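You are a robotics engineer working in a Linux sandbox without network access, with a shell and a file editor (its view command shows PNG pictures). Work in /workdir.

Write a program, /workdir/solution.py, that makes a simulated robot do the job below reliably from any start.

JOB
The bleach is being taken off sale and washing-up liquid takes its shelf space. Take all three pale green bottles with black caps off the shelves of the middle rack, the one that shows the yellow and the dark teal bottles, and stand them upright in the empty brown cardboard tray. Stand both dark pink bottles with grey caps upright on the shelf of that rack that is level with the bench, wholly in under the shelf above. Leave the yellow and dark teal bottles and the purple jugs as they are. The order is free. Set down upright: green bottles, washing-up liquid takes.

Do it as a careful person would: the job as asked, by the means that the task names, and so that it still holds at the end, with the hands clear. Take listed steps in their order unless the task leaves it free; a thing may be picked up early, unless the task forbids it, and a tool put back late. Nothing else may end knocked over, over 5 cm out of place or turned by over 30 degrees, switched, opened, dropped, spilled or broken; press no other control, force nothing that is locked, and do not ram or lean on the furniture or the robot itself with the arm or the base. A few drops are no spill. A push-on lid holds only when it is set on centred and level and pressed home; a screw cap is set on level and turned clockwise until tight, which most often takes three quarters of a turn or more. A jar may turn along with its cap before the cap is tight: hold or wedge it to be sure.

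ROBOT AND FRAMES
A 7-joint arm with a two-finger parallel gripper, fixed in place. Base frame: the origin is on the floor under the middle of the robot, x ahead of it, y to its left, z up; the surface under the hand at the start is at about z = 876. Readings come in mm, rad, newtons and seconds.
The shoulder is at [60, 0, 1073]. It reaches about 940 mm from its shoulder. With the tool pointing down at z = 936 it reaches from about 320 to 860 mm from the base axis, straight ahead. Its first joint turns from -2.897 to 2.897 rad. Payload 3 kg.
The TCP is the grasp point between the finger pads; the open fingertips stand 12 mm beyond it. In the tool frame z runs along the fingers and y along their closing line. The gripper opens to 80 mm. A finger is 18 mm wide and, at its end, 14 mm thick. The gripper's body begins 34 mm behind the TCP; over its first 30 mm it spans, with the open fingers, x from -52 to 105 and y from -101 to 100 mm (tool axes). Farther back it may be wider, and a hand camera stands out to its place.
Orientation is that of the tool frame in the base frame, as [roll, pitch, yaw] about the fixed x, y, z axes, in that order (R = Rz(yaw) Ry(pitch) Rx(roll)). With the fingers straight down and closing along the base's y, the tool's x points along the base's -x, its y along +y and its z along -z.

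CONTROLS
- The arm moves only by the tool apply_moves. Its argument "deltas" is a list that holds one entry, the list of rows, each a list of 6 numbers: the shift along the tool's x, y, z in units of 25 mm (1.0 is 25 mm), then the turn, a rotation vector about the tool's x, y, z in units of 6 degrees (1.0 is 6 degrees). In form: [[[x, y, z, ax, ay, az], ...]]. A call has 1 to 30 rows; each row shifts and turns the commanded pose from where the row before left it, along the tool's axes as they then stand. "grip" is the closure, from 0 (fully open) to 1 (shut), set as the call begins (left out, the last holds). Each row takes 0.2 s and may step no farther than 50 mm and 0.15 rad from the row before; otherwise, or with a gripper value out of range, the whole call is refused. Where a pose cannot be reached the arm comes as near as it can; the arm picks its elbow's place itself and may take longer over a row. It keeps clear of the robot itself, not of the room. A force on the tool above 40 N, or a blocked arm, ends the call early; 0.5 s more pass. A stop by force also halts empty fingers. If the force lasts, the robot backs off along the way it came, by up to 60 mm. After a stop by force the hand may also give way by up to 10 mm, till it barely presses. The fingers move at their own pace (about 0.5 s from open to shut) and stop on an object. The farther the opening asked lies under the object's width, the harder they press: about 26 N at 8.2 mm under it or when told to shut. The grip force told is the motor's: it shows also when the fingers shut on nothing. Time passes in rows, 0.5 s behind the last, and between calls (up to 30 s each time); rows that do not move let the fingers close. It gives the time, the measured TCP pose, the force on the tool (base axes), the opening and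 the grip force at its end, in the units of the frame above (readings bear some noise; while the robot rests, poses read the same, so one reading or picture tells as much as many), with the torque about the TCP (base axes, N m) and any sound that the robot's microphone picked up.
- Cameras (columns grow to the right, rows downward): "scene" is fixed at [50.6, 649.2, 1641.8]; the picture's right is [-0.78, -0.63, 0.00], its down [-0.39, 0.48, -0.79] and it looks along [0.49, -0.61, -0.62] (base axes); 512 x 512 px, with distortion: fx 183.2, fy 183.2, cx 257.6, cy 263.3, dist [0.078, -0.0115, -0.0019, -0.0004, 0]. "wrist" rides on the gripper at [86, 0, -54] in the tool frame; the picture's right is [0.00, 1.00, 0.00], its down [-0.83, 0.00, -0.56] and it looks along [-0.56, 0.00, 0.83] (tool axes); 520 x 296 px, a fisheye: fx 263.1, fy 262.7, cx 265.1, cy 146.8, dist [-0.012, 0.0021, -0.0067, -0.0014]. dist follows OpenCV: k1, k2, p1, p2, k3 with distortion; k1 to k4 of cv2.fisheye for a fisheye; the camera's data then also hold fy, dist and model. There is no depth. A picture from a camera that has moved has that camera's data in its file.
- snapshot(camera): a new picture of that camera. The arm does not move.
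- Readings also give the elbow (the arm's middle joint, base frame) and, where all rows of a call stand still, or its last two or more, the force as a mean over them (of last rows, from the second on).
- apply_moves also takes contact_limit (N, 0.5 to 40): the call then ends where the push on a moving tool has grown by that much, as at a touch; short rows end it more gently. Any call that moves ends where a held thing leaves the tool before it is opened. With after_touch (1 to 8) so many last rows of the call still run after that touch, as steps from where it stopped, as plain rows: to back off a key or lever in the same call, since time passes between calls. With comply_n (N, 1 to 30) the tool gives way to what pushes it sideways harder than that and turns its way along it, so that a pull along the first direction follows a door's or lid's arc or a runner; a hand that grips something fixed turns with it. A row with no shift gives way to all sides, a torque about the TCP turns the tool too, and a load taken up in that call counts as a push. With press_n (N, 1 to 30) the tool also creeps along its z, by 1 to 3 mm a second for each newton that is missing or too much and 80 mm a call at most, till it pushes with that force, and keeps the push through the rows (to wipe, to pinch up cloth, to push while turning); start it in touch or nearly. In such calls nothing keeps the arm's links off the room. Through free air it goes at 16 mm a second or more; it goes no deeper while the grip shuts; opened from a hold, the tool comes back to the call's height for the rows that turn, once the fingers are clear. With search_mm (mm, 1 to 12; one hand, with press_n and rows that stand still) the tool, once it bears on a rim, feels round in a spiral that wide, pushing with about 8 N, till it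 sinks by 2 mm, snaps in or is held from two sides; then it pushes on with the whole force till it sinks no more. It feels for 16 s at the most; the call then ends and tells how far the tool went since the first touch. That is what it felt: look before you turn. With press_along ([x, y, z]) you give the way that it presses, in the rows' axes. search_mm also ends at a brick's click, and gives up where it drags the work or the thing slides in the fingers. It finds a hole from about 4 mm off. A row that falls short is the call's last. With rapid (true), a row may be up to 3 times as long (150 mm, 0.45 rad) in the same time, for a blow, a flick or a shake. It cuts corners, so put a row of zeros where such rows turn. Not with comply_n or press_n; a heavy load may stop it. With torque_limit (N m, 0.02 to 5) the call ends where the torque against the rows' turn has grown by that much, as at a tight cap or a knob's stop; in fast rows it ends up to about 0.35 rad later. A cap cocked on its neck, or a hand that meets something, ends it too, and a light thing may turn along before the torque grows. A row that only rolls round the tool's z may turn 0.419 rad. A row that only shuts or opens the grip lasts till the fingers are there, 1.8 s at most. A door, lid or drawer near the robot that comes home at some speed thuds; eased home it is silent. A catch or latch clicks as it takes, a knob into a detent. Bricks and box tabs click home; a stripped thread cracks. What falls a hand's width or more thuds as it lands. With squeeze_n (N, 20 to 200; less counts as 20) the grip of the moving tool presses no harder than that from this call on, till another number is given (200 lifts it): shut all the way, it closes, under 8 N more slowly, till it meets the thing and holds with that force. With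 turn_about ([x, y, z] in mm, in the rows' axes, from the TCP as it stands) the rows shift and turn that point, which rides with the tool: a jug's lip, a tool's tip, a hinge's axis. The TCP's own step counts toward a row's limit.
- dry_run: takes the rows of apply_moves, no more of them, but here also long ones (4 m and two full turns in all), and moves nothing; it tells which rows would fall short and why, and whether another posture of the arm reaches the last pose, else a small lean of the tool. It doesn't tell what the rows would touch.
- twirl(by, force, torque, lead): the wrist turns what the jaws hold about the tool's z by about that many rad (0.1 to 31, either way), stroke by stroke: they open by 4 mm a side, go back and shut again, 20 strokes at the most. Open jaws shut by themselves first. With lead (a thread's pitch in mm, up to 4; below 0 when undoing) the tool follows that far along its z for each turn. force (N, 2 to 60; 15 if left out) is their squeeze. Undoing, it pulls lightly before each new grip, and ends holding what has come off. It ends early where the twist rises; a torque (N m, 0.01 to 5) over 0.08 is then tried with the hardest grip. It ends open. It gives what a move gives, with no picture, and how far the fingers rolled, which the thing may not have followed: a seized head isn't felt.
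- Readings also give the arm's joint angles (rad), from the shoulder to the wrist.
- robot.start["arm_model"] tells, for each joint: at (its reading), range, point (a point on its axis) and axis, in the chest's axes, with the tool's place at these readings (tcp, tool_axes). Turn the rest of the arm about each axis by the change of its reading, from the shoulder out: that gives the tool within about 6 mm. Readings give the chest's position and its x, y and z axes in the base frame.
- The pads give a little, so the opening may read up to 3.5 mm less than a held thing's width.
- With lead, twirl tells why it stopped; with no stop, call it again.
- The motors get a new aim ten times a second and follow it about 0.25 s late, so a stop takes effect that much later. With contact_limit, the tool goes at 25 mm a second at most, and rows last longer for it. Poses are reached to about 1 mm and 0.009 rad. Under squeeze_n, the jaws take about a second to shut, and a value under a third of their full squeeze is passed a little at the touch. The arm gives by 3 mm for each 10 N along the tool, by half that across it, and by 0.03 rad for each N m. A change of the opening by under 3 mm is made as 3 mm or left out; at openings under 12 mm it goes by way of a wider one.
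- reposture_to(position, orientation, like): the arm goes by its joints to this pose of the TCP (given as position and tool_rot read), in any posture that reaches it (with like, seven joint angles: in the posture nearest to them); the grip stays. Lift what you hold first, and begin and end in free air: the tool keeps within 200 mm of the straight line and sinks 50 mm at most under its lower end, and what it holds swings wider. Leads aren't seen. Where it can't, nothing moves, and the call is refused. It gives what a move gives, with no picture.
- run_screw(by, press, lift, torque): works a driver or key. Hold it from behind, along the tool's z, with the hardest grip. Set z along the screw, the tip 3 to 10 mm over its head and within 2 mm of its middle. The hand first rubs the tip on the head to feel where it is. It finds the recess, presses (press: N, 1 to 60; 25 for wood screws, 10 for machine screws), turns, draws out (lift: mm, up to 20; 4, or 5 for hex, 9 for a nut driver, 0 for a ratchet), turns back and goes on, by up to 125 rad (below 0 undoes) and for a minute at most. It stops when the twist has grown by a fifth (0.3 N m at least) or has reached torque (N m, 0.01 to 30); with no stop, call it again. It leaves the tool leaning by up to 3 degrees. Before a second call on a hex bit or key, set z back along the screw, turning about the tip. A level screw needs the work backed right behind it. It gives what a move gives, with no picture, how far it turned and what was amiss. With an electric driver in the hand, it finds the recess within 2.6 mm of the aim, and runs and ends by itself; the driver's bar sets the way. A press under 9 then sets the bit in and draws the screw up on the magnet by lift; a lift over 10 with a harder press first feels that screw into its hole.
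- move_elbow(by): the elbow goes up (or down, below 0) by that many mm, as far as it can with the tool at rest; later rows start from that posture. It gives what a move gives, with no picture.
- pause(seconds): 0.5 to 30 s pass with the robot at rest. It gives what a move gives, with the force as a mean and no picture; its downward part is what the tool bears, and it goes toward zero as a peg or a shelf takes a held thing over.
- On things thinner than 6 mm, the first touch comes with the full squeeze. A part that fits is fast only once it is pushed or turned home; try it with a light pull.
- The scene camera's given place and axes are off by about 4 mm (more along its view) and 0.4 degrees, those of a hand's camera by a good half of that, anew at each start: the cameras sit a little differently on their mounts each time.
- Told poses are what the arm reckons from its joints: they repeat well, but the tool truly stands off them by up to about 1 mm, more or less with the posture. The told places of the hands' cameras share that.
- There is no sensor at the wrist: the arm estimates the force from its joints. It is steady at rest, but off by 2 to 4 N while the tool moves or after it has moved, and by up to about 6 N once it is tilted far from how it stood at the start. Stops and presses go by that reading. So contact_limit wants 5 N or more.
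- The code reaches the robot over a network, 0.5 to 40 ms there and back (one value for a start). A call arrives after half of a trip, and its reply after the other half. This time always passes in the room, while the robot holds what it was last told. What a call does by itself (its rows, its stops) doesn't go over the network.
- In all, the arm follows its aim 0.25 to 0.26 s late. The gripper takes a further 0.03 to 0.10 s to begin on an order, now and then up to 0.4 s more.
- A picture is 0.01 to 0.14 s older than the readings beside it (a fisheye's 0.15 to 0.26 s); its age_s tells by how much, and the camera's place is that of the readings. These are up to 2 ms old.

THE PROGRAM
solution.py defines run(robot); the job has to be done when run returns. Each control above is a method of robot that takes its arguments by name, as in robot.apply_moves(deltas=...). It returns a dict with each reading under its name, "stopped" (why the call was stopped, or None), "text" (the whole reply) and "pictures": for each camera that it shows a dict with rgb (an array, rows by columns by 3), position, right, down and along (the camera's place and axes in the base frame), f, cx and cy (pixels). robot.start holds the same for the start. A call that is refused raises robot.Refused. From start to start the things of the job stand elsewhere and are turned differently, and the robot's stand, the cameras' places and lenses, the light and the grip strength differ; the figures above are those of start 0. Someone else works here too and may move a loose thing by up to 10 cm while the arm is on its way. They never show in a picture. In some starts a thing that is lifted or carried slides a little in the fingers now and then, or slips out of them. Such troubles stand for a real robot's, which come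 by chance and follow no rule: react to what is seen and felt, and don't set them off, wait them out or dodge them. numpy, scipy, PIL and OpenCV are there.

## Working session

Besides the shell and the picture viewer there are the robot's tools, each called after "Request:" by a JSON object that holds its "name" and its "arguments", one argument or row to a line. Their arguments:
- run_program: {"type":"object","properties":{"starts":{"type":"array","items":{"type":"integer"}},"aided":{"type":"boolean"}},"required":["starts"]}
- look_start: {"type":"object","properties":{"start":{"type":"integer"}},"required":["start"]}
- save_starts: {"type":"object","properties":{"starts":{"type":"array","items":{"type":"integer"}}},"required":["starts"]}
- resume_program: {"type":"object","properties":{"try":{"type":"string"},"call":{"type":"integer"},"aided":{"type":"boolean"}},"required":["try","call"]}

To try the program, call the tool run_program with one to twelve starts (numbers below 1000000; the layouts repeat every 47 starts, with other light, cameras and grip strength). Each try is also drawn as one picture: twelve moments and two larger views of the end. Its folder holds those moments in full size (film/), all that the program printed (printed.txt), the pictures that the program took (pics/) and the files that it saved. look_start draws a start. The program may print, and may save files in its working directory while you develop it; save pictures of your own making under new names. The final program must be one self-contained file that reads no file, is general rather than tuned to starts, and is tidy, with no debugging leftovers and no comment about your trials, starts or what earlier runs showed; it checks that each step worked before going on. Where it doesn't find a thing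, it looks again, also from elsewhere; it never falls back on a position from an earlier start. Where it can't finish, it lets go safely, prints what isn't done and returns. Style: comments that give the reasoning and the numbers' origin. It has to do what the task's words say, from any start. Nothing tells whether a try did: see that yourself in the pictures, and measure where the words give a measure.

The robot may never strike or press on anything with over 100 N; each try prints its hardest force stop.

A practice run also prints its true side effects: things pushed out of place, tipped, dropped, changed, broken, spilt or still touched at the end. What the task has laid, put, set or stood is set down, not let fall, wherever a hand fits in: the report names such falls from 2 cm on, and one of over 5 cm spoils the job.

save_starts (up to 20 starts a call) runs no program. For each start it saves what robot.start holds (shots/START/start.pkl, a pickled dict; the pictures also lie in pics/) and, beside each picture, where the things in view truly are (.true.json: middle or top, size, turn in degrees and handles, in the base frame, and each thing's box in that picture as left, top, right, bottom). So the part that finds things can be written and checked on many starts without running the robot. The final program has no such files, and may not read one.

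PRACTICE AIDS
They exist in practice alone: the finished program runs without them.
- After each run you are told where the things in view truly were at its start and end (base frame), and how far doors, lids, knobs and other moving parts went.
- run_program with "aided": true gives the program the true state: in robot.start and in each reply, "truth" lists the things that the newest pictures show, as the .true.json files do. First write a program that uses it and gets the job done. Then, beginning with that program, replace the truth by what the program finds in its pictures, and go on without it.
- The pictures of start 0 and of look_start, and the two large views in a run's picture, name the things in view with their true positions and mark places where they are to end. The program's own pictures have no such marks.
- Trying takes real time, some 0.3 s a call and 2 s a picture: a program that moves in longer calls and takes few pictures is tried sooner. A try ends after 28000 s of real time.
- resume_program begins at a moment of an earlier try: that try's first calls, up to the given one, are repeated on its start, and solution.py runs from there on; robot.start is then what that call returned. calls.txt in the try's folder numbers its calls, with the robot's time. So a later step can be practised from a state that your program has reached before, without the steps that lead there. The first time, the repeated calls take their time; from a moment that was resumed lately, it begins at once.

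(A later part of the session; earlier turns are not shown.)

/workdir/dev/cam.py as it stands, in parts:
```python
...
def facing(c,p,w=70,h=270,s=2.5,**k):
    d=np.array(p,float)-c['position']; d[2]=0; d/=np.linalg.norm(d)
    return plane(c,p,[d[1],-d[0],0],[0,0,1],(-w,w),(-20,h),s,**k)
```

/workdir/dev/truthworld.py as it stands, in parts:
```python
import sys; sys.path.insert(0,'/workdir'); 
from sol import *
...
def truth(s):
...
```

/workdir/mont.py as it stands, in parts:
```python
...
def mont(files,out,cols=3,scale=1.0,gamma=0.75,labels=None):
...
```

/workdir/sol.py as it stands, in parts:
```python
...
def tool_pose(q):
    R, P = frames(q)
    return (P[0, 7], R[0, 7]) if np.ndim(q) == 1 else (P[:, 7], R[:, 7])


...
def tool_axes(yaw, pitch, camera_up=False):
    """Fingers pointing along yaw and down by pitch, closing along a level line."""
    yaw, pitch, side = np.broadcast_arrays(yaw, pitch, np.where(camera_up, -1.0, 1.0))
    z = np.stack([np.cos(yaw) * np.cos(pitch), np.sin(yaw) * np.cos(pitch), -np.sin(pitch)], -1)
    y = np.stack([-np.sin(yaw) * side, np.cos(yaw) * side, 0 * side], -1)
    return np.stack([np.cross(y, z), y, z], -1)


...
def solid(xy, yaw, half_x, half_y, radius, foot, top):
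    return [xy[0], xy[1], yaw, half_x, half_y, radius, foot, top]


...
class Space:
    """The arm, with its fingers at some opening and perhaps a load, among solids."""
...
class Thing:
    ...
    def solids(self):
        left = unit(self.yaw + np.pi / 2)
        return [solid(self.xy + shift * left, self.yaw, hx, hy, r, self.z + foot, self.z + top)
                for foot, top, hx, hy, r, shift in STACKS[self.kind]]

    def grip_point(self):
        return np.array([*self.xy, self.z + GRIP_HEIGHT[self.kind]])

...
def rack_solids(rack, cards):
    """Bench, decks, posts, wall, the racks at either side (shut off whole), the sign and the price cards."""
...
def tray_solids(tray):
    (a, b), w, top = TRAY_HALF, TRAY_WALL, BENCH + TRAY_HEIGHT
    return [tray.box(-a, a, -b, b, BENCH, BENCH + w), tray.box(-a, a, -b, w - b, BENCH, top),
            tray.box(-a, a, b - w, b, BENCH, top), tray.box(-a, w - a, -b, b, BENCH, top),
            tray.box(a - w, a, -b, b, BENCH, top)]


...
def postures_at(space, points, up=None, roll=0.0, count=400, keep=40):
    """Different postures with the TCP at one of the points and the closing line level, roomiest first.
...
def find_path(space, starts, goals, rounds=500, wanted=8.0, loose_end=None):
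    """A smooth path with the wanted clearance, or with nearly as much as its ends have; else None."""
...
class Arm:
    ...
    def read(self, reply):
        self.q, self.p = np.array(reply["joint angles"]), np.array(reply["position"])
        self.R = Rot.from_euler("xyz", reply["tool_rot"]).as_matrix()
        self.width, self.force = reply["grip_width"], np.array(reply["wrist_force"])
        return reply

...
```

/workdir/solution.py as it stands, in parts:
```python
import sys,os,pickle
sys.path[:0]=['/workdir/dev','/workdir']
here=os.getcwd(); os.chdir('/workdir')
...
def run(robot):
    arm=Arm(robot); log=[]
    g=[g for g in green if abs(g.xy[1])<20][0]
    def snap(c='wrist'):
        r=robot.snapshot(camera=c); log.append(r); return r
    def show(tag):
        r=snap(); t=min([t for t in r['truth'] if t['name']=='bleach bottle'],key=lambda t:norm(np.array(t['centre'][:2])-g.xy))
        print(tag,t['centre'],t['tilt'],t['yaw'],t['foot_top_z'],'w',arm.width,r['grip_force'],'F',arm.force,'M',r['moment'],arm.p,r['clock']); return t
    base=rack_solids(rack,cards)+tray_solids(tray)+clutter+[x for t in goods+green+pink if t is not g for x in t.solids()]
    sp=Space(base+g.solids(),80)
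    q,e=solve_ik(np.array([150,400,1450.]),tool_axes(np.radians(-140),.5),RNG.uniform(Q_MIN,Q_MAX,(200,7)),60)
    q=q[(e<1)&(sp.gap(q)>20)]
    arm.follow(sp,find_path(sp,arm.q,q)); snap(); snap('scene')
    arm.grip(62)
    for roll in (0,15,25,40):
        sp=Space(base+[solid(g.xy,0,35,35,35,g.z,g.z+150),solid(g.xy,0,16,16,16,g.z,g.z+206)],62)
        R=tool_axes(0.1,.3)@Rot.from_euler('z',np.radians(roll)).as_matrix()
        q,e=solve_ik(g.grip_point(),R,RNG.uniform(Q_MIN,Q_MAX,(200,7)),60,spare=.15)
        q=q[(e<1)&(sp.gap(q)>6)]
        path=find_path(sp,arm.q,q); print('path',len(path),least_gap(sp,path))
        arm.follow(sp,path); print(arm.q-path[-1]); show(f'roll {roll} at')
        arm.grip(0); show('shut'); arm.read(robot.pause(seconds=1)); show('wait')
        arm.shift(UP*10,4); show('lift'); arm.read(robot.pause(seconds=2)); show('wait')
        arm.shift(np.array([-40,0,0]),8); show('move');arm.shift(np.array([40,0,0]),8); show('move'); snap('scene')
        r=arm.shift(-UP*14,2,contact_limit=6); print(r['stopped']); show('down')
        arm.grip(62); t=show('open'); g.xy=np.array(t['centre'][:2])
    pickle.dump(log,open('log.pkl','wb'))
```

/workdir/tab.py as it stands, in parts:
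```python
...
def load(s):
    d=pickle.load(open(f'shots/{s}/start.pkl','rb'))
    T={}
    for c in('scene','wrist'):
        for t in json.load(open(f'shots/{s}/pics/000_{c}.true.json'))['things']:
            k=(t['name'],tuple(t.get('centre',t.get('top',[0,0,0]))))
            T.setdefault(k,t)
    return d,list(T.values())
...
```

```bash
cd /workdir && export OMP_NUM_THREADS=1 && python3 - <<'E'
s=open('solution.py').read()
old=s[s.index("        R=tool_axes(0.1,.3)"):s.index("        path=find_path(sp,arm.q,q); print('path'")]
new="""        q,gap,_=postures_at(sp,g.grip_point(),roll=np.radians(roll)); q=q[gap>min(gap.max()-1,10)][:3]; print('gap',gap.max())
"""
s=s.replace(old,new)
open('solution.py','w').write(s)
import sys
sys.path[:0]=['/workdir/dev','/workdir']
from truthworld import *
d,rack,goods,green,pink,tray,cards,clutter=truth(6)
g=[g for g in green if abs(g.xy[1])<20][0]
base=rack_solids(rack,cards)+tray_solids(tray)+clutter+[x for t in goods+green+pink if t is not g for x in t.solids()]
for roll in (0,15,25,40):
    sp=Space(base+[solid(g.xy,0,35,35,35,g.z,g.z+150),solid(g.xy,0,16,16,16,g.z,g.z+206)],62)
    q,gap,_=postures_at(sp,g.grip_point(),roll=np.radians(roll)); print(roll,gap.round(), tool_pose(q[0])[1].round(2))
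E
```

```text
0 [12. 12. 12. 12. 12. 12. 12. 12. 12. 12. 12. 12. 12. 12. 12.] [[-0.22  0.58  0.79]
 [ 0.15  0.82 -0.56]
 [-0.96  0.   -0.26]]
15 [11. 11. 11. 11. 11. 11. 11. 11. 11. 11. 11. 11. 11. 11. 11. 11. 11.] [[-0.05  0.61  0.79]
 [ 0.36  0.75 -0.55]
 [-0.93  0.26 -0.26]]
25 [8. 8. 8. 8. 8. 8. 8. 8. 8. 8. 8. 8. 8. 8. 8.] [[-0.05  0.43  0.9 ]
 [ 0.49  0.8  -0.35]
 [-0.87  0.42 -0.26]]
40 [2. 2. 2. 2. 2. 2. 2. 2. 2. 2. 2. 2. 2. 2. 2. 3. 3. 3. 3. 2. 2.] [[-0.01  0.39  0.92]
 [ 0.7   0.66 -0.27]
 [-0.71  0.64 -0.28]]
```

Request:
{"name": "run_program", "arguments": {
  "starts": [6],
  "aided": true
}}

```text
start 6: the program crashed; ended at 30 s after 10 calls; force stops 0; side effects: none; picture: runs/008_start6/film.png
truly, at the start (base frame, mm): bleach bottle middle [868.0, -205.0, 976.0], turned -70.0 degrees; tray top [487.0, 55.0, 880.0], turned -68.0 degrees; bleach bottle middle [889.0, 3.0, 976.0], turned -65.0 degrees; bleach bottle middle [835.0, -188.0, 1350.0], turned -86.0 degrees; washing-up liquid bottle middle [350.0, -437.0, 982.0], turned -140.0 degrees; centre rack third shelf top [858.0, 15.0, 876.0], turned -90.0 degrees; washing-up liquid bottle middle [503.0, 427.0, 982.0], turned 83.0 degrees; price card middle [666.0, 231.0, 1583.0], turned -90.0 degrees; bathroom cleaner cap middle [731.0, 116.0, 1475.0], turned -88.0 degrees; toilet cleaner cap middle [722.0, 275.0, 1444.0], turned -93.0 degrees; bathroom cleaner bottle middle [731.0, 116.0, 1363.0], turned -88.0 degrees
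truly, at the end (base frame, mm): bleach bottle middle [868.0, -205.0, 976.0], turned -70.0 degrees; tray top [487.0, 55.0, 880.0], turned -68.0 degrees; bleach bottle middle [889.0, 3.0, 976.0], turned -65.0 degrees; bleach bottle middle [835.0, -188.0, 1350.0], turned -86.0 degrees; washing-up liquid bottle middle [350.0, -437.0, 982.0], turned -140.0 degrees; centre rack third shelf top [858.0, 15.0, 876.0], turned -90.0 degrees; washing-up liquid bottle middle [503.0, 427.0, 982.0], turned 83.0 degrees; bleach cap middle [889.0, 3.0, 1072.0], turned -65.0 degrees; bleach cap middle [868.0, -205.0, 1072.0], turned -70.0 degrees; floor cleaner cap middle [747.0, -147.0, 1115.0], turned -98.0 degrees; floor cleaner jug middle [746.0, -152.0, 997.0], turned -98.0 degrees; bathroom cleaner bottle middle [944.0, 207.0, 989.0], turned -92.0 degrees; toilet cleaner cap middle [754.0, 219.0, 1070.0], turned -96.0 degrees; toilet cleaner bottle middle [752.0, 198.0, 969.0], turned -96.0 degrees; toilet cleaner bottle middle [945.0, 96.0, 1343.0], turned -90.0 degrees; floor cleaner jug middle [946.0, -129.0, 1371.0], turned -94.0 degrees
gap 12.106154718982722
path 159 11.698185624527156
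[-0.00419685 -0.01067303 -0.01540827  0.00069576 -0.15095917  0.00296614
  0.13552231]
Traceback (most recent call last):
  File "solution.py", line 25, in run
    arm.follow(sp,path); print(arm.q-path[-1]); show(f'roll {roll} at')
                                                ~~~~^^^^^^^^^^^^^^^^^^^
  File "solution.py", line 14, in show
    print(tag,t['centre'],t['tilt'],t['yaw'],t['foot_top_z'],'w',arm.width,r['grip_force'],'F',arm.force,'M',r['moment'],arm.p,r['clock']); return t
                                                                           ~^^^^^^^^^^^^^^
KeyError: 'grip_force'
```

```bash
cd /workdir && python3 - <<'E'
s=open('solution.py').read()
s=s.replace("r=snap(); t=min(","r=snap(); m=arm.read(robot.pause(seconds=.5)); t=min(").replace("r['grip_force']","m['grip_force']").replace("r['moment']","m['moment']").replace("r['clock']","m['clock']")
open('solution.py','w').write(s)
import pickle
L=pickle.load(open('dev/log5.pkl','rb'))
print(L[0][0].keys()); print(L[1][0].keys() if isinstance(L[1][0],dict) else type(L[1][0]))
seen={}
for r in L[0]:
    for t in r['truth']: seen.setdefault(t['name'],t)
for t in seen.values(): print(t)
E
```

```text
dict_keys(['stopped', 'text', 'taken', 'truth', 'pictures'])
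<class 'tuple'>
{'name': 'bleach bottle', 'centre': [868.0, -205.0, 976.0], 'size': [70.0, 70.0, 201.0], 'yaw': -70.0, 'tilt': 0, 'foot_top_z': [876.0, 1077.0]}
{'name': 'tray', 'top': [487.0, 55.0, 880.0], 'size': [292.0, 192.0], 'yaw': -68.0}
{'name': 'washing-up liquid bottle', 'centre': [350.0, -437.0, 982.0], 'size': [66.0, 66.0, 213.0], 'yaw': -140.0, 'tilt': 0, 'foot_top_z': [876.0, 1089.0]}
{'name': 'centre rack third shelf', 'top': [858.0, 15.0, 876.0], 'size': [973.0, 367.0], 'yaw': -90.0}
{'name': 'bathroom cleaner bottle', 'centre': [731.0, 116.0, 1363.0], 'size': [75.0, 46.0, 226.0], 'yaw': -88.0, 'tilt': 0, 'foot_top_z': [1250.0, 1476.0]}
{'name': 'bathroom cleaner cap', 'centre': [731.0, 116.0, 1475.0], 'size': [37.0, 37.0, 35.0], 'yaw': -88.0, 'tilt': 0, 'foot_top_z': [1458.0, 1493.0]}
{'name': 'toilet cleaner bottle', 'centre': [721.0, 254.0, 1343.0], 'size': [94.0, 49.0, 187.0], 'yaw': -93.0, 'tilt': 0, 'foot_top_z': [1250.0, 1437.0]}
{'name': 'price card', 'centre': [666.0, 231.0, 1583.0], 'size': [100.0, 62.0, 1.0], 'yaw': -90.0, 'tilt': 90, 'foot_top_z': [1550.0, 1615.0]}
{'name': 'toilet cleaner cap', 'centre': [722.0, 275.0, 1444.0], 'size': [36.0, 34.0, 40.0], 'yaw': -93.0, 'tilt': 0, 'foot_top_z': [1424.0, 1464.0]}
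{'name': 'floor cleaner cap', 'centre': [747.0, -147.0, 1115.0], 'size': [33.0, 33.0, 28.0], 'yaw': -98.0, 'tilt': 0, 'foot_top_z': [1101.0, 1129.0]}
{'name': 'floor cleaner jug', 'centre': [727.0, -333.0, 1371.0], 'size': [117.0, 58.0, 243.0], 'yaw': -98.0, 'tilt': 0, 'foot_top_z': [1250.0, 1493.0]}
{'name': 'bleach tray', 'centre': [487.0, 55.0, 906.0], 'size': [300.0, 200.0, 60.0], 'yaw': -68.0, 'tilt': 0, 'foot_top_z': [876.0, 936.0]}
{'name': 'sponge', 'centre': [585.0, -210.0, 892.0], 'corners': [[621.0, -250.0, 879.0], [608.0, -161.0, 879.0], [549.0, -170.0, 893.0], [562.0, -259.0, 905.0]], 'top_z': 908.0}
{'name': 'bleach cap', 'centre': [889.0, 3.0, 1072.0], 'size': [31.0, 31.0, 20.0], 'yaw': -65.0, 'tilt': 0, 'foot_top_z': [1061.0, 1082.0]}
{'name': 'washing-up liquid cap', 'centre': [350.0, -437.0, 1084.0], 'size': [32.0, 32.0, 16.0], 'yaw': -140.0, 'tilt': 0, 'foot_top_z': [1076.0, 1092.0]}
{'name': 'spray bottle trigger', 'centre': [585.0, -633.0, 1101.0], 'handles': [[585.0, -626.0, 1096.0]], 'moves': 'turns', 'axis': [-1.0, 0.0, 0.0], 'pivot': [585.0, -637.0, 1124.0], 'now': -0.0, 'shut_open': [0.0, 20.0]}
{'name': 'spray bottle', 'centre': [585.0, -670.0, 1011.0], 'size': [111.0, 58.0, 270.0], 'yaw': -90.0, 'tilt': 0, 'foot_top_z': [876.0, 1146.0]}
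{'name': 'lemon washing powder box', 'centre': [701.0, -190.0, 1713.0], 'size': [150.0, 55.0, 200.0], 'yaw': -89.0, 'tilt': 0, 'foot_top_z': [1613.0, 1813.0]}
{'name': 'lavender washing powder box', 'centre': [703.0, -350.0, 1713.0], 'size': [150.0, 55.0, 200.0], 'yaw': -90.0, 'tilt': 0, 'foot_top_z': [1613.0, 1813.0]}
```

Request:
{"name": "run_program", "arguments": {
  "starts": [6],
  "aided": true
}}

```text
start 6: the program ran to its end; ended at 138 s after 123 calls; force stops 0; side effects: none; picture: runs/009_start6/film.png
truly, at the start (base frame, mm): bleach bottle middle [868.0, -205.0, 976.0], turned -70.0 degrees; tray top [487.0, 55.0, 880.0], turned -68.0 degrees; bleach bottle middle [889.0, 3.0, 976.0], turned -65.0 degrees; bleach bottle middle [835.0, -188.0, 1350.0], turned -86.0 degrees; washing-up liquid bottle middle [350.0, -437.0, 982.0], turned -140.0 degrees; centre rack third shelf top [858.0, 15.0, 876.0], turned -90.0 degrees; washing-up liquid bottle middle [503.0, 427.0, 982.0], turned 83.0 degrees; price card middle [666.0, 231.0, 1583.0], turned -90.0 degrees; bathroom cleaner cap middle [731.0, 116.0, 1475.0], turned -88.0 degrees; toilet cleaner cap middle [722.0, 275.0, 1444.0], turned -93.0 degrees; bathroom cleaner bottle middle [731.0, 116.0, 1363.0], turned -88.0 degrees
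truly, at the end (base frame, mm): bleach bottle middle [868.0, -205.0, 976.0], turned -70.0 degrees; tray top [487.0, 55.0, 880.0], turned -68.0 degrees; bleach bottle middle [920.0, 66.0, 976.0], turned -75.0 degrees; bleach bottle middle [835.0, -188.0, 1350.0], turned -86.0 degrees; washing-up liquid bottle middle [350.0, -437.0, 982.0], turned -140.0 degrees; centre rack third shelf top [858.0, 15.0, 876.0], turned -90.0 degrees; washing-up liquid bottle middle [503.0, 427.0, 982.0], turned 83.0 degrees; bleach cap middle [920.0, 66.0, 1072.0], turned -75.0 degrees; bathroom cleaner bottle middle [944.0, 207.0, 989.0], turned -92.0 degrees; toilet cleaner cap middle [754.0, 219.0, 1070.0], turned -96.0 degrees; toilet cleaner bottle middle [945.0, 96.0, 1343.0], turned -90.0 degrees; floor cleaner cap middle [747.0, -147.0, 1115.0], turned -98.0 degrees; bleach cap middle [868.0, -205.0, 1072.0], turned -70.0 degrees; toilet cleaner bottle middle [752.0, 198.0, 969.0], turned -96.0 degrees; floor cleaner jug middle [746.0, -152.0, 997.0], turned -98.0 degrees; floor cleaner jug middle [946.0, -129.0, 1371.0], turned -94.0 degrees
5 -68.0 [874.0, 1082.0] w 33.6 44.2 F [ 0.7 -2.5  7.5] M [-0.04, 0.29, 0.13] [ 898.8   22.3 1078. ] 94.4
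lift [904.0, 34.0, 983.0] 6 -69.0 [878.0, 1088.0] w 33.4 43.9 F [ 1.  -1.  -5.7] M [0.26, 0.22, 0.01] [ 899.5   22.5 1082.9] 96.7
wait [911.0, 46.0, 983.0] 14 -66.0 [874.0, 1093.0] w 30.6 43.9 F [ 0.7 -0.8 -5.8] M [0.2, 0.3, 0.04] [ 899.5   22.4 1082.9] 100.3
move [870.0, 46.0, 984.0] 14 -66.0 [875.0, 1094.0] w 30.6 43.8 F [ 1.6 -1.4 -4.5] M [0.26, 0.45, 0.16] [ 859.1   22.9 1083.4] 102.9
move [910.0, 46.0, 984.0] 14 -66.0 [874.0, 1093.0] w 30.6 44.3 F [ 0.5 -1.7 -3.9] M [0.35, 0.48, 0.14] [ 899.3   22.8 1083.4] 105.5
stopped in row 5: the force on the tool changed by as much as was asked; the commanded pose now lies on the row's line, as far along as the tool got
down [911.0, 46.0, 980.0] 14 -66.0 [870.0, 1089.0] w 30.6 43.9 F [ 1.2 -1.4 -4.4] M [0.21, 0.35, 0.16] [ 899.9   22.7 1079.6] 108.3
open [915.0, 54.0, 979.0] 10 -66.0 [872.0, 1087.0] w 61.8 0.2 F [ 0.7 -0.3  0.3] M [0.36, 0.24, 0.2] [ 899.9   22.8 1079.6] 110.5
gap 2.3714851953595613
path 34 2.371547423754727
[ 0.00286215 -0.00588304  0.05802512  0.01277645  0.24798261 -0.00312078
 -0.2624219 ]
roll 40 at [923.0, 69.0, 976.0] 0 -67.0 [876.0, 1077.0] w 61.6 0.0 F [ 1.7 -1.2  0.9] M [0.33, 0.35, 0.03] [ 914.1   54.2 1073.7] 116.7
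shut [920.0, 69.0, 977.0] 2 -75.0 [875.0, 1079.0] w 0.0 33.7 F [-0.1 -1.8  4. ] M [0.25, 0.43, 0.04] [ 914.3   50.4 1089.5] 119.3
wait [920.0, 69.0, 977.0] 2 -75.0 [875.0, 1079.0] w 0.0 34.2 F [-0.1 -1.9  3.9] M [0.25, 0.42, 0.05] [ 914.3   50.4 1089.4] 122.0
lift [920.0, 66.0, 976.0] 0 -75.0 [876.0, 1077.0] w 0.0 35.0 F [-0.1 -0.8  0.6] M [0.29, 0.35, 0.17] [ 914.1   51.2 1098.3] 124.2
wait [920.0, 66.0, 976.0] 0 -75.0 [876.0, 1077.0] w 0.0 34.2 F [-0.1 -1.2  0.6] M [0.29, 0.35, 0.2] [ 914.1   51.2 1098.4] 127.8
move [920.0, 66.0, 976.0] 0 -75.0 [876.0, 1077.0] w 0.0 33.5 F [ 1.1 -1.1  1.3] M [0.37, 0.42, 0.06] [ 874.1   51.  1098.7] 130.4
move [920.0, 66.0, 976.0] 0 -75.0 [876.0, 1077.0] w 0.0 34.2 F [ 0.4 -0.3 -0.1] M [0.35, 0.27, 0.04] [ 914.6   51.  1098.8] 133.1
stopped in row 5: the force on the tool changed by as much as was asked; the commanded pose now lies on the row's line, as far along as the tool got
down [920.0, 66.0, 976.0] 0 -75.0 [876.0, 1077.0] w 0.0 34.1 F [ 0.7 -1.   1. ] M [0.41, 0.33, 0.14] [ 914.5   50.7 1094.8] 135.7
open [920.0, 66.0, 976.0] 0 -75.0 [876.0, 1077.0] w 62.1 0.0 F [-0.1 -1.1  1. ] M [0.35, 0.39, 0.09] [ 914.3   50.7 1094.5] 138.1
```

```bash
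cd /workdir && cut -c1-190 runs/009_start6/printed.txt | head -40; head -30 runs/009_start6/calls.txt; ls runs/009_start6/pics | grep png | head -70 | tr '\n' ' '
```

```text
gap 12.106154718982722
path 171 11.69056614952813
[-0.00419685 -0.00267304 -0.01040827  0.00069577 -0.08795918 -0.00703386
  0.08352231]
roll 0 at [889.0, 3.0, 976.0] 0 -65.0 [876.0, 1077.0] w 62.1 0.1 F [ 0.5 -1.1  0.7] M [0.39, 0.39, 0.07] [ 889.2    3.2 1074.2] 31.6
shut [889.0, 3.0, 976.0] 0 -65.0 [876.0, 1077.0] w 29.1 44.1 F [ 0.5 -1.2  0.4] M [0.41, 0.36, 0.03] [ 889.2    3.2 1074.2] 34.3
wait [889.0, 3.0, 977.0] 0 -65.0 [876.0, 1077.0] w 29.1 44.2 F [ 0.8 -1.2  0.7] M [0.42, 0.39, 0.02] [ 889.2    3.2 1074.2] 37.0
lift [889.0, 3.0, 986.0] 0 -65.0 [886.0, 1087.0] w 29.1 43.4 F [ 1.1 -0.8 -4.7] M [0.33, 0.3, -0.03] [ 888.9    3.5 1083.8] 39.2
wait [889.0, 3.0, 986.0] 0 -65.0 [885.0, 1087.0] w 29.3 43.9 F [ 0.9 -1.  -4.9] M [0.32, 0.29, -0.01] [ 888.9    3.5 1083.9] 42.8
move [849.0, 3.0, 986.0] 0 -65.0 [885.0, 1087.0] w 29.1 43.6 F [ 1.  -1.7 -5. ] M [0.34, 0.33, 0.18] [ 849.4    3.1 1083.5] 45.4
move [889.0, 2.0, 987.0] 0 -64.0 [886.0, 1087.0] w 29.1 43.8 F [ 0.3 -1.5 -4.3] M [0.28, 0.38, 0.21] [ 889.1    2.9 1083.8] 48.1
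stopped in row 7: the force on the tool changed by as much as was asked; the commanded pose now lies on the row's line, as far along as the tool got
down [889.0, 3.0, 977.0] 0 -64.0 [876.0, 1077.0] w 29.1 44.5 F [ 2.2 -1.6 -3.1] M [0.37, 0.44, 0.13] [ 889.     2.8 1074.1] 51.3
open [889.0, 2.0, 976.0] 0 -64.0 [876.0, 1077.0] w 62.2 0.1 F [ 1.4 -1.2  1.4] M [0.31, 0.42, 0.08] [ 889.     2.8 1074.1] 53.5
gap 10.599158532139413
path 6 10.37607664480295
[ 0.00138113  0.00523652  0.01039767 -0.00569778  0.08677099  0.00676192
 -0.08073518]
roll 15 at [889.0, 2.0, 976.0] 0 -64.0 [876.0, 1077.0] w 62.2 0.2 F [ 1.  -1.   0.9] M [0.34, 0.29, 0.06] [ 889.     1.9 1073.8] 58.2
shut [891.0, 6.0, 977.0] 2 -65.0 [875.0, 1079.0] w 31.8 43.5 F [ 1.3 -2.3  3.7] M [-0.05, 0.47, 0.13] [ 888.7    1.6 1075.6] 60.9
wait [891.0, 5.0, 977.0] 2 -65.0 [875.0, 1079.0] w 31.8 42.7 F [ 1.5 -2.5  4.1] M [-0.04, 0.49, 0.13] [ 888.7    1.5 1075.6] 63.5
lift [896.0, 14.0, 984.0] 8 -65.0 [878.0, 1090.0] w 30.2 35.9 F [ 0.8 -0.8 -6. ] M [0.09, 0.34, 0.15] [ 889.3    2.  1084.1] 65.7
wait [896.0, 14.0, 985.0] 8 -65.0 [879.0, 1091.0] w 30.2 36.2 F [ 0.9 -0.8 -6. ] M [0.08, 0.34, 0.14] [ 889.3    2.  1084.1] 69.3
move [856.0, 15.0, 985.0] 8 -65.0 [879.0, 1092.0] w 30.2 35.5 F [ 1.5 -0.9 -5. ] M [0.3, 0.36, 0.15] [ 849.6    1.7 1083.9] 72.0
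move [896.0, 15.0, 985.0] 8 -65.0 [879.0, 1092.0] w 30.1 43.8 F [ 0.9 -1.1 -4.4] M [0.21, 0.41, 0.09] [ 889.4    1.7 1083.9] 74.6
stopped in row 6: the force on the tool changed by as much as was asked; the commanded pose now lies on the row's line, as far along as the tool got
down [896.0, 16.0, 979.0] 9 -65.0 [873.0, 1086.0] w 30.1 44.0 F [ 1.3 -1.5 -3.3] M [0.36, 0.41, 0.11] [ 889.2    1.6 1078. ] 77.5
open [900.0, 23.0, 978.0] 4 -65.0 [874.0, 1082.0] w 62.1 0.0 F [ 1.5 -0.6  1.3] M [0.43, 0.33, 0.09] [ 889.2    1.7 1078.1] 79.8
gap 8.116898484613195
path 27 -7.469470920201398
[ 0.01362625  0.03529196  0.00092662  0.00532153  0.23999698 -0.00363981
 -0.20206176]
roll 25 at [903.0, 30.0, 976.0] 0 -65.0 [876.0, 1077.0] w 62.1 0.1 F [-0.5 -1.6 -0.2] M [0.33, 0.25, 0.19] [ 899.4   22.8 1074. ] 89.4
shut [903.0, 31.0, 978.0] 5 -68.0 [874.0, 1082.0] w 33.8 43.7 F [ 0.8 -2.   7.3] M [0.03, 0.21, 0.1] [ 899.    22.4 1078. ] 91.8
wait [903.0, 31.0, 978.0] 5 -68.0 [874.0, 1082.0] w 33.6 44.2 F [ 0.7 -2.5  7.5] M [-0.04, 0.29, 0.13] [ 898.8   22.3 1078. ] 94.4
lift [904.0, 34.0, 983.0] 6 -69.0 [878.0, 1088.0] w 33.4 43.9 F [ 1.  -1.  -5.7] M [0.26, 0.22, 0.01] [ 899.5   22.5 1082.9] 96.7
wait [911.0, 46.0, 983.0] 14 -66.0 [874.0, 1093.0] w 30.6 43.9 F [ 0.7 -0.8 -5.8] M [0.2, 0.3, 0.04] [ 899.5   22.4 1082.9] 100.3
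move [870.0, 46.0, 984.0] 14 -66.0 [875.0, 1094.0] w 30.6 43.8 F [ 1.6 -1.4 -4.5] M [0.26, 0.45, 0.16] [ 859.1   22.9 1083.4] 102.9
move [910.0, 46.0, 984.0] 14 -66.0 [874.0, 1093.0] w 30.6 44.3 F [ 0.5 -1.7 -3.9] M [0.35, 0.48, 0.14] [ 899.3   22.8 1083.4] 105.5
stopped in row 5: the force on the tool changed by as much as was asked; the commanded pose now lies on the row's line, as far along as the tool got
1 6.6 s apply_moves
2 9.8 s apply_moves
3 9.8 s snapshot
4 9.9 s snapshot
5 11.0 s apply_moves
6 18.9 s apply_moves
7 19.9 s reposture_to
8 20.9 s reposture_to
9 27.3 s apply_moves
10 30.5 s apply_moves
11 30.6 s snapshot
12 31.6 s pause
13 33.3 s apply_moves
14 33.3 s snapshot
15 34.3 s pause
16 35.9 s pause
17 35.9 s snapshot
18 37.0 s pause
19 38.1 s apply_moves
20 38.1 s snapshot
21 39.2 s pause
22 41.7 s pause
23 41.8 s snapshot
24 42.8 s pause
25 44.4 s apply_moves
26 44.4 s snapshot
27 45.4 s pause
28 47.0 s apply_moves
29 47.0 s snapshot
30 48.1 s pause
000_scene.png 000_wrist.png 004_wrist.png 005_scene.png 014_wrist.png 018_wrist.png 021_wrist.png 024_wrist.png 028_wrist.png 032_wrist.png 035_wrist.png 037_scene.png 039_wrist.png 042_wrist.png 046_wrist.png 050_wrist.png 053_wrist.png 056_wrist.png 060_wrist.png 064_wrist.png 067_wrist.png 069_scene.png 071_wrist.png 074_wrist.png 081_wrist.png 085_wrist.png 088_wrist.png 091_wrist.png 095_wrist.png 099_wrist.png 102_wrist.png 104_scene.png 106_wrist.png 109_wrist.png 113_wrist.png 116_wrist.png 119_wrist.png 123_wrist.png 126_wrist.png 130_wrist.png 133_wrist.png 135_scene.png 137_wrist.png 140_wrist.png 
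```

View /workdir/runs/009_start6/film.png

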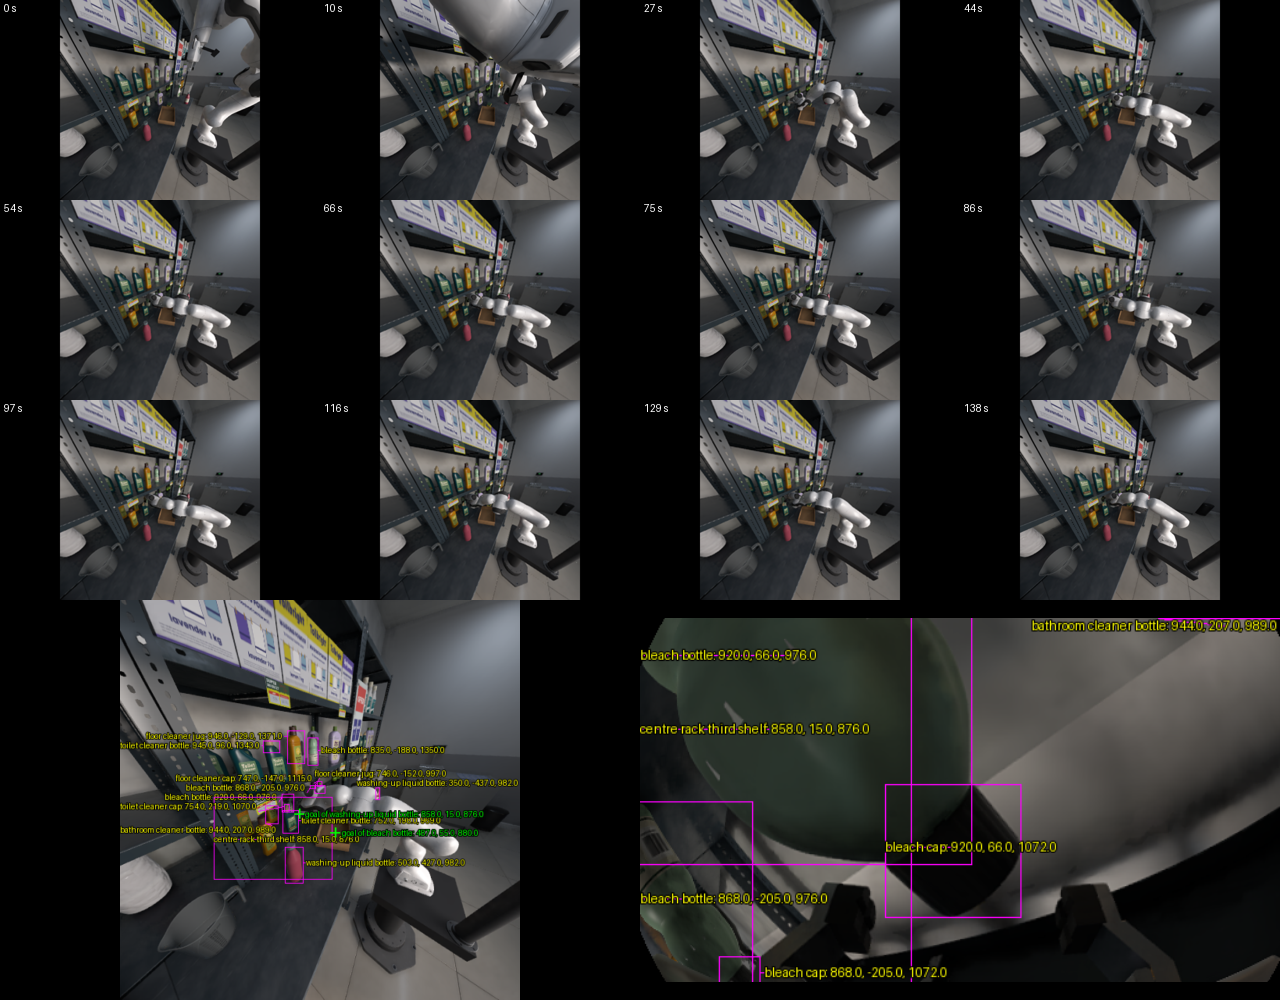

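```bash
cd /workdir && export OMP_NUM_THREADS=1 && python3 - <<'E'
import sys,pickle
sys.path[:0]=['/workdir/dev','/workdir']
from cam import *; from mont import mont
L=pickle.load(open('runs/009_start6/log.pkl','rb'))
c=L[0]['pictures']['wrist']; print(c['position'],c['along'],c['right'])
a=c['rgb'][...,::-1].copy()
b=facing(c,[-160,168,1300],w=200,h=500,s=1.1)
mont([cv2.resize(a,None,fx=1.3,fy=1.3),b,L[1]['pictures']['scene']['rgb'][...,::-1].copy(),cv2.resize(L[2]['pictures']['wrist']['rgb'][...,::-1],None,fx=1.3,fy=1.3)],'pics/m.png',2,1,0.8)
E
```

```text
[ 216.9  457.6 1401. ] [-0.7583 -0.6443  0.0989] [ 0.6477 -0.7619  0.0028]
```

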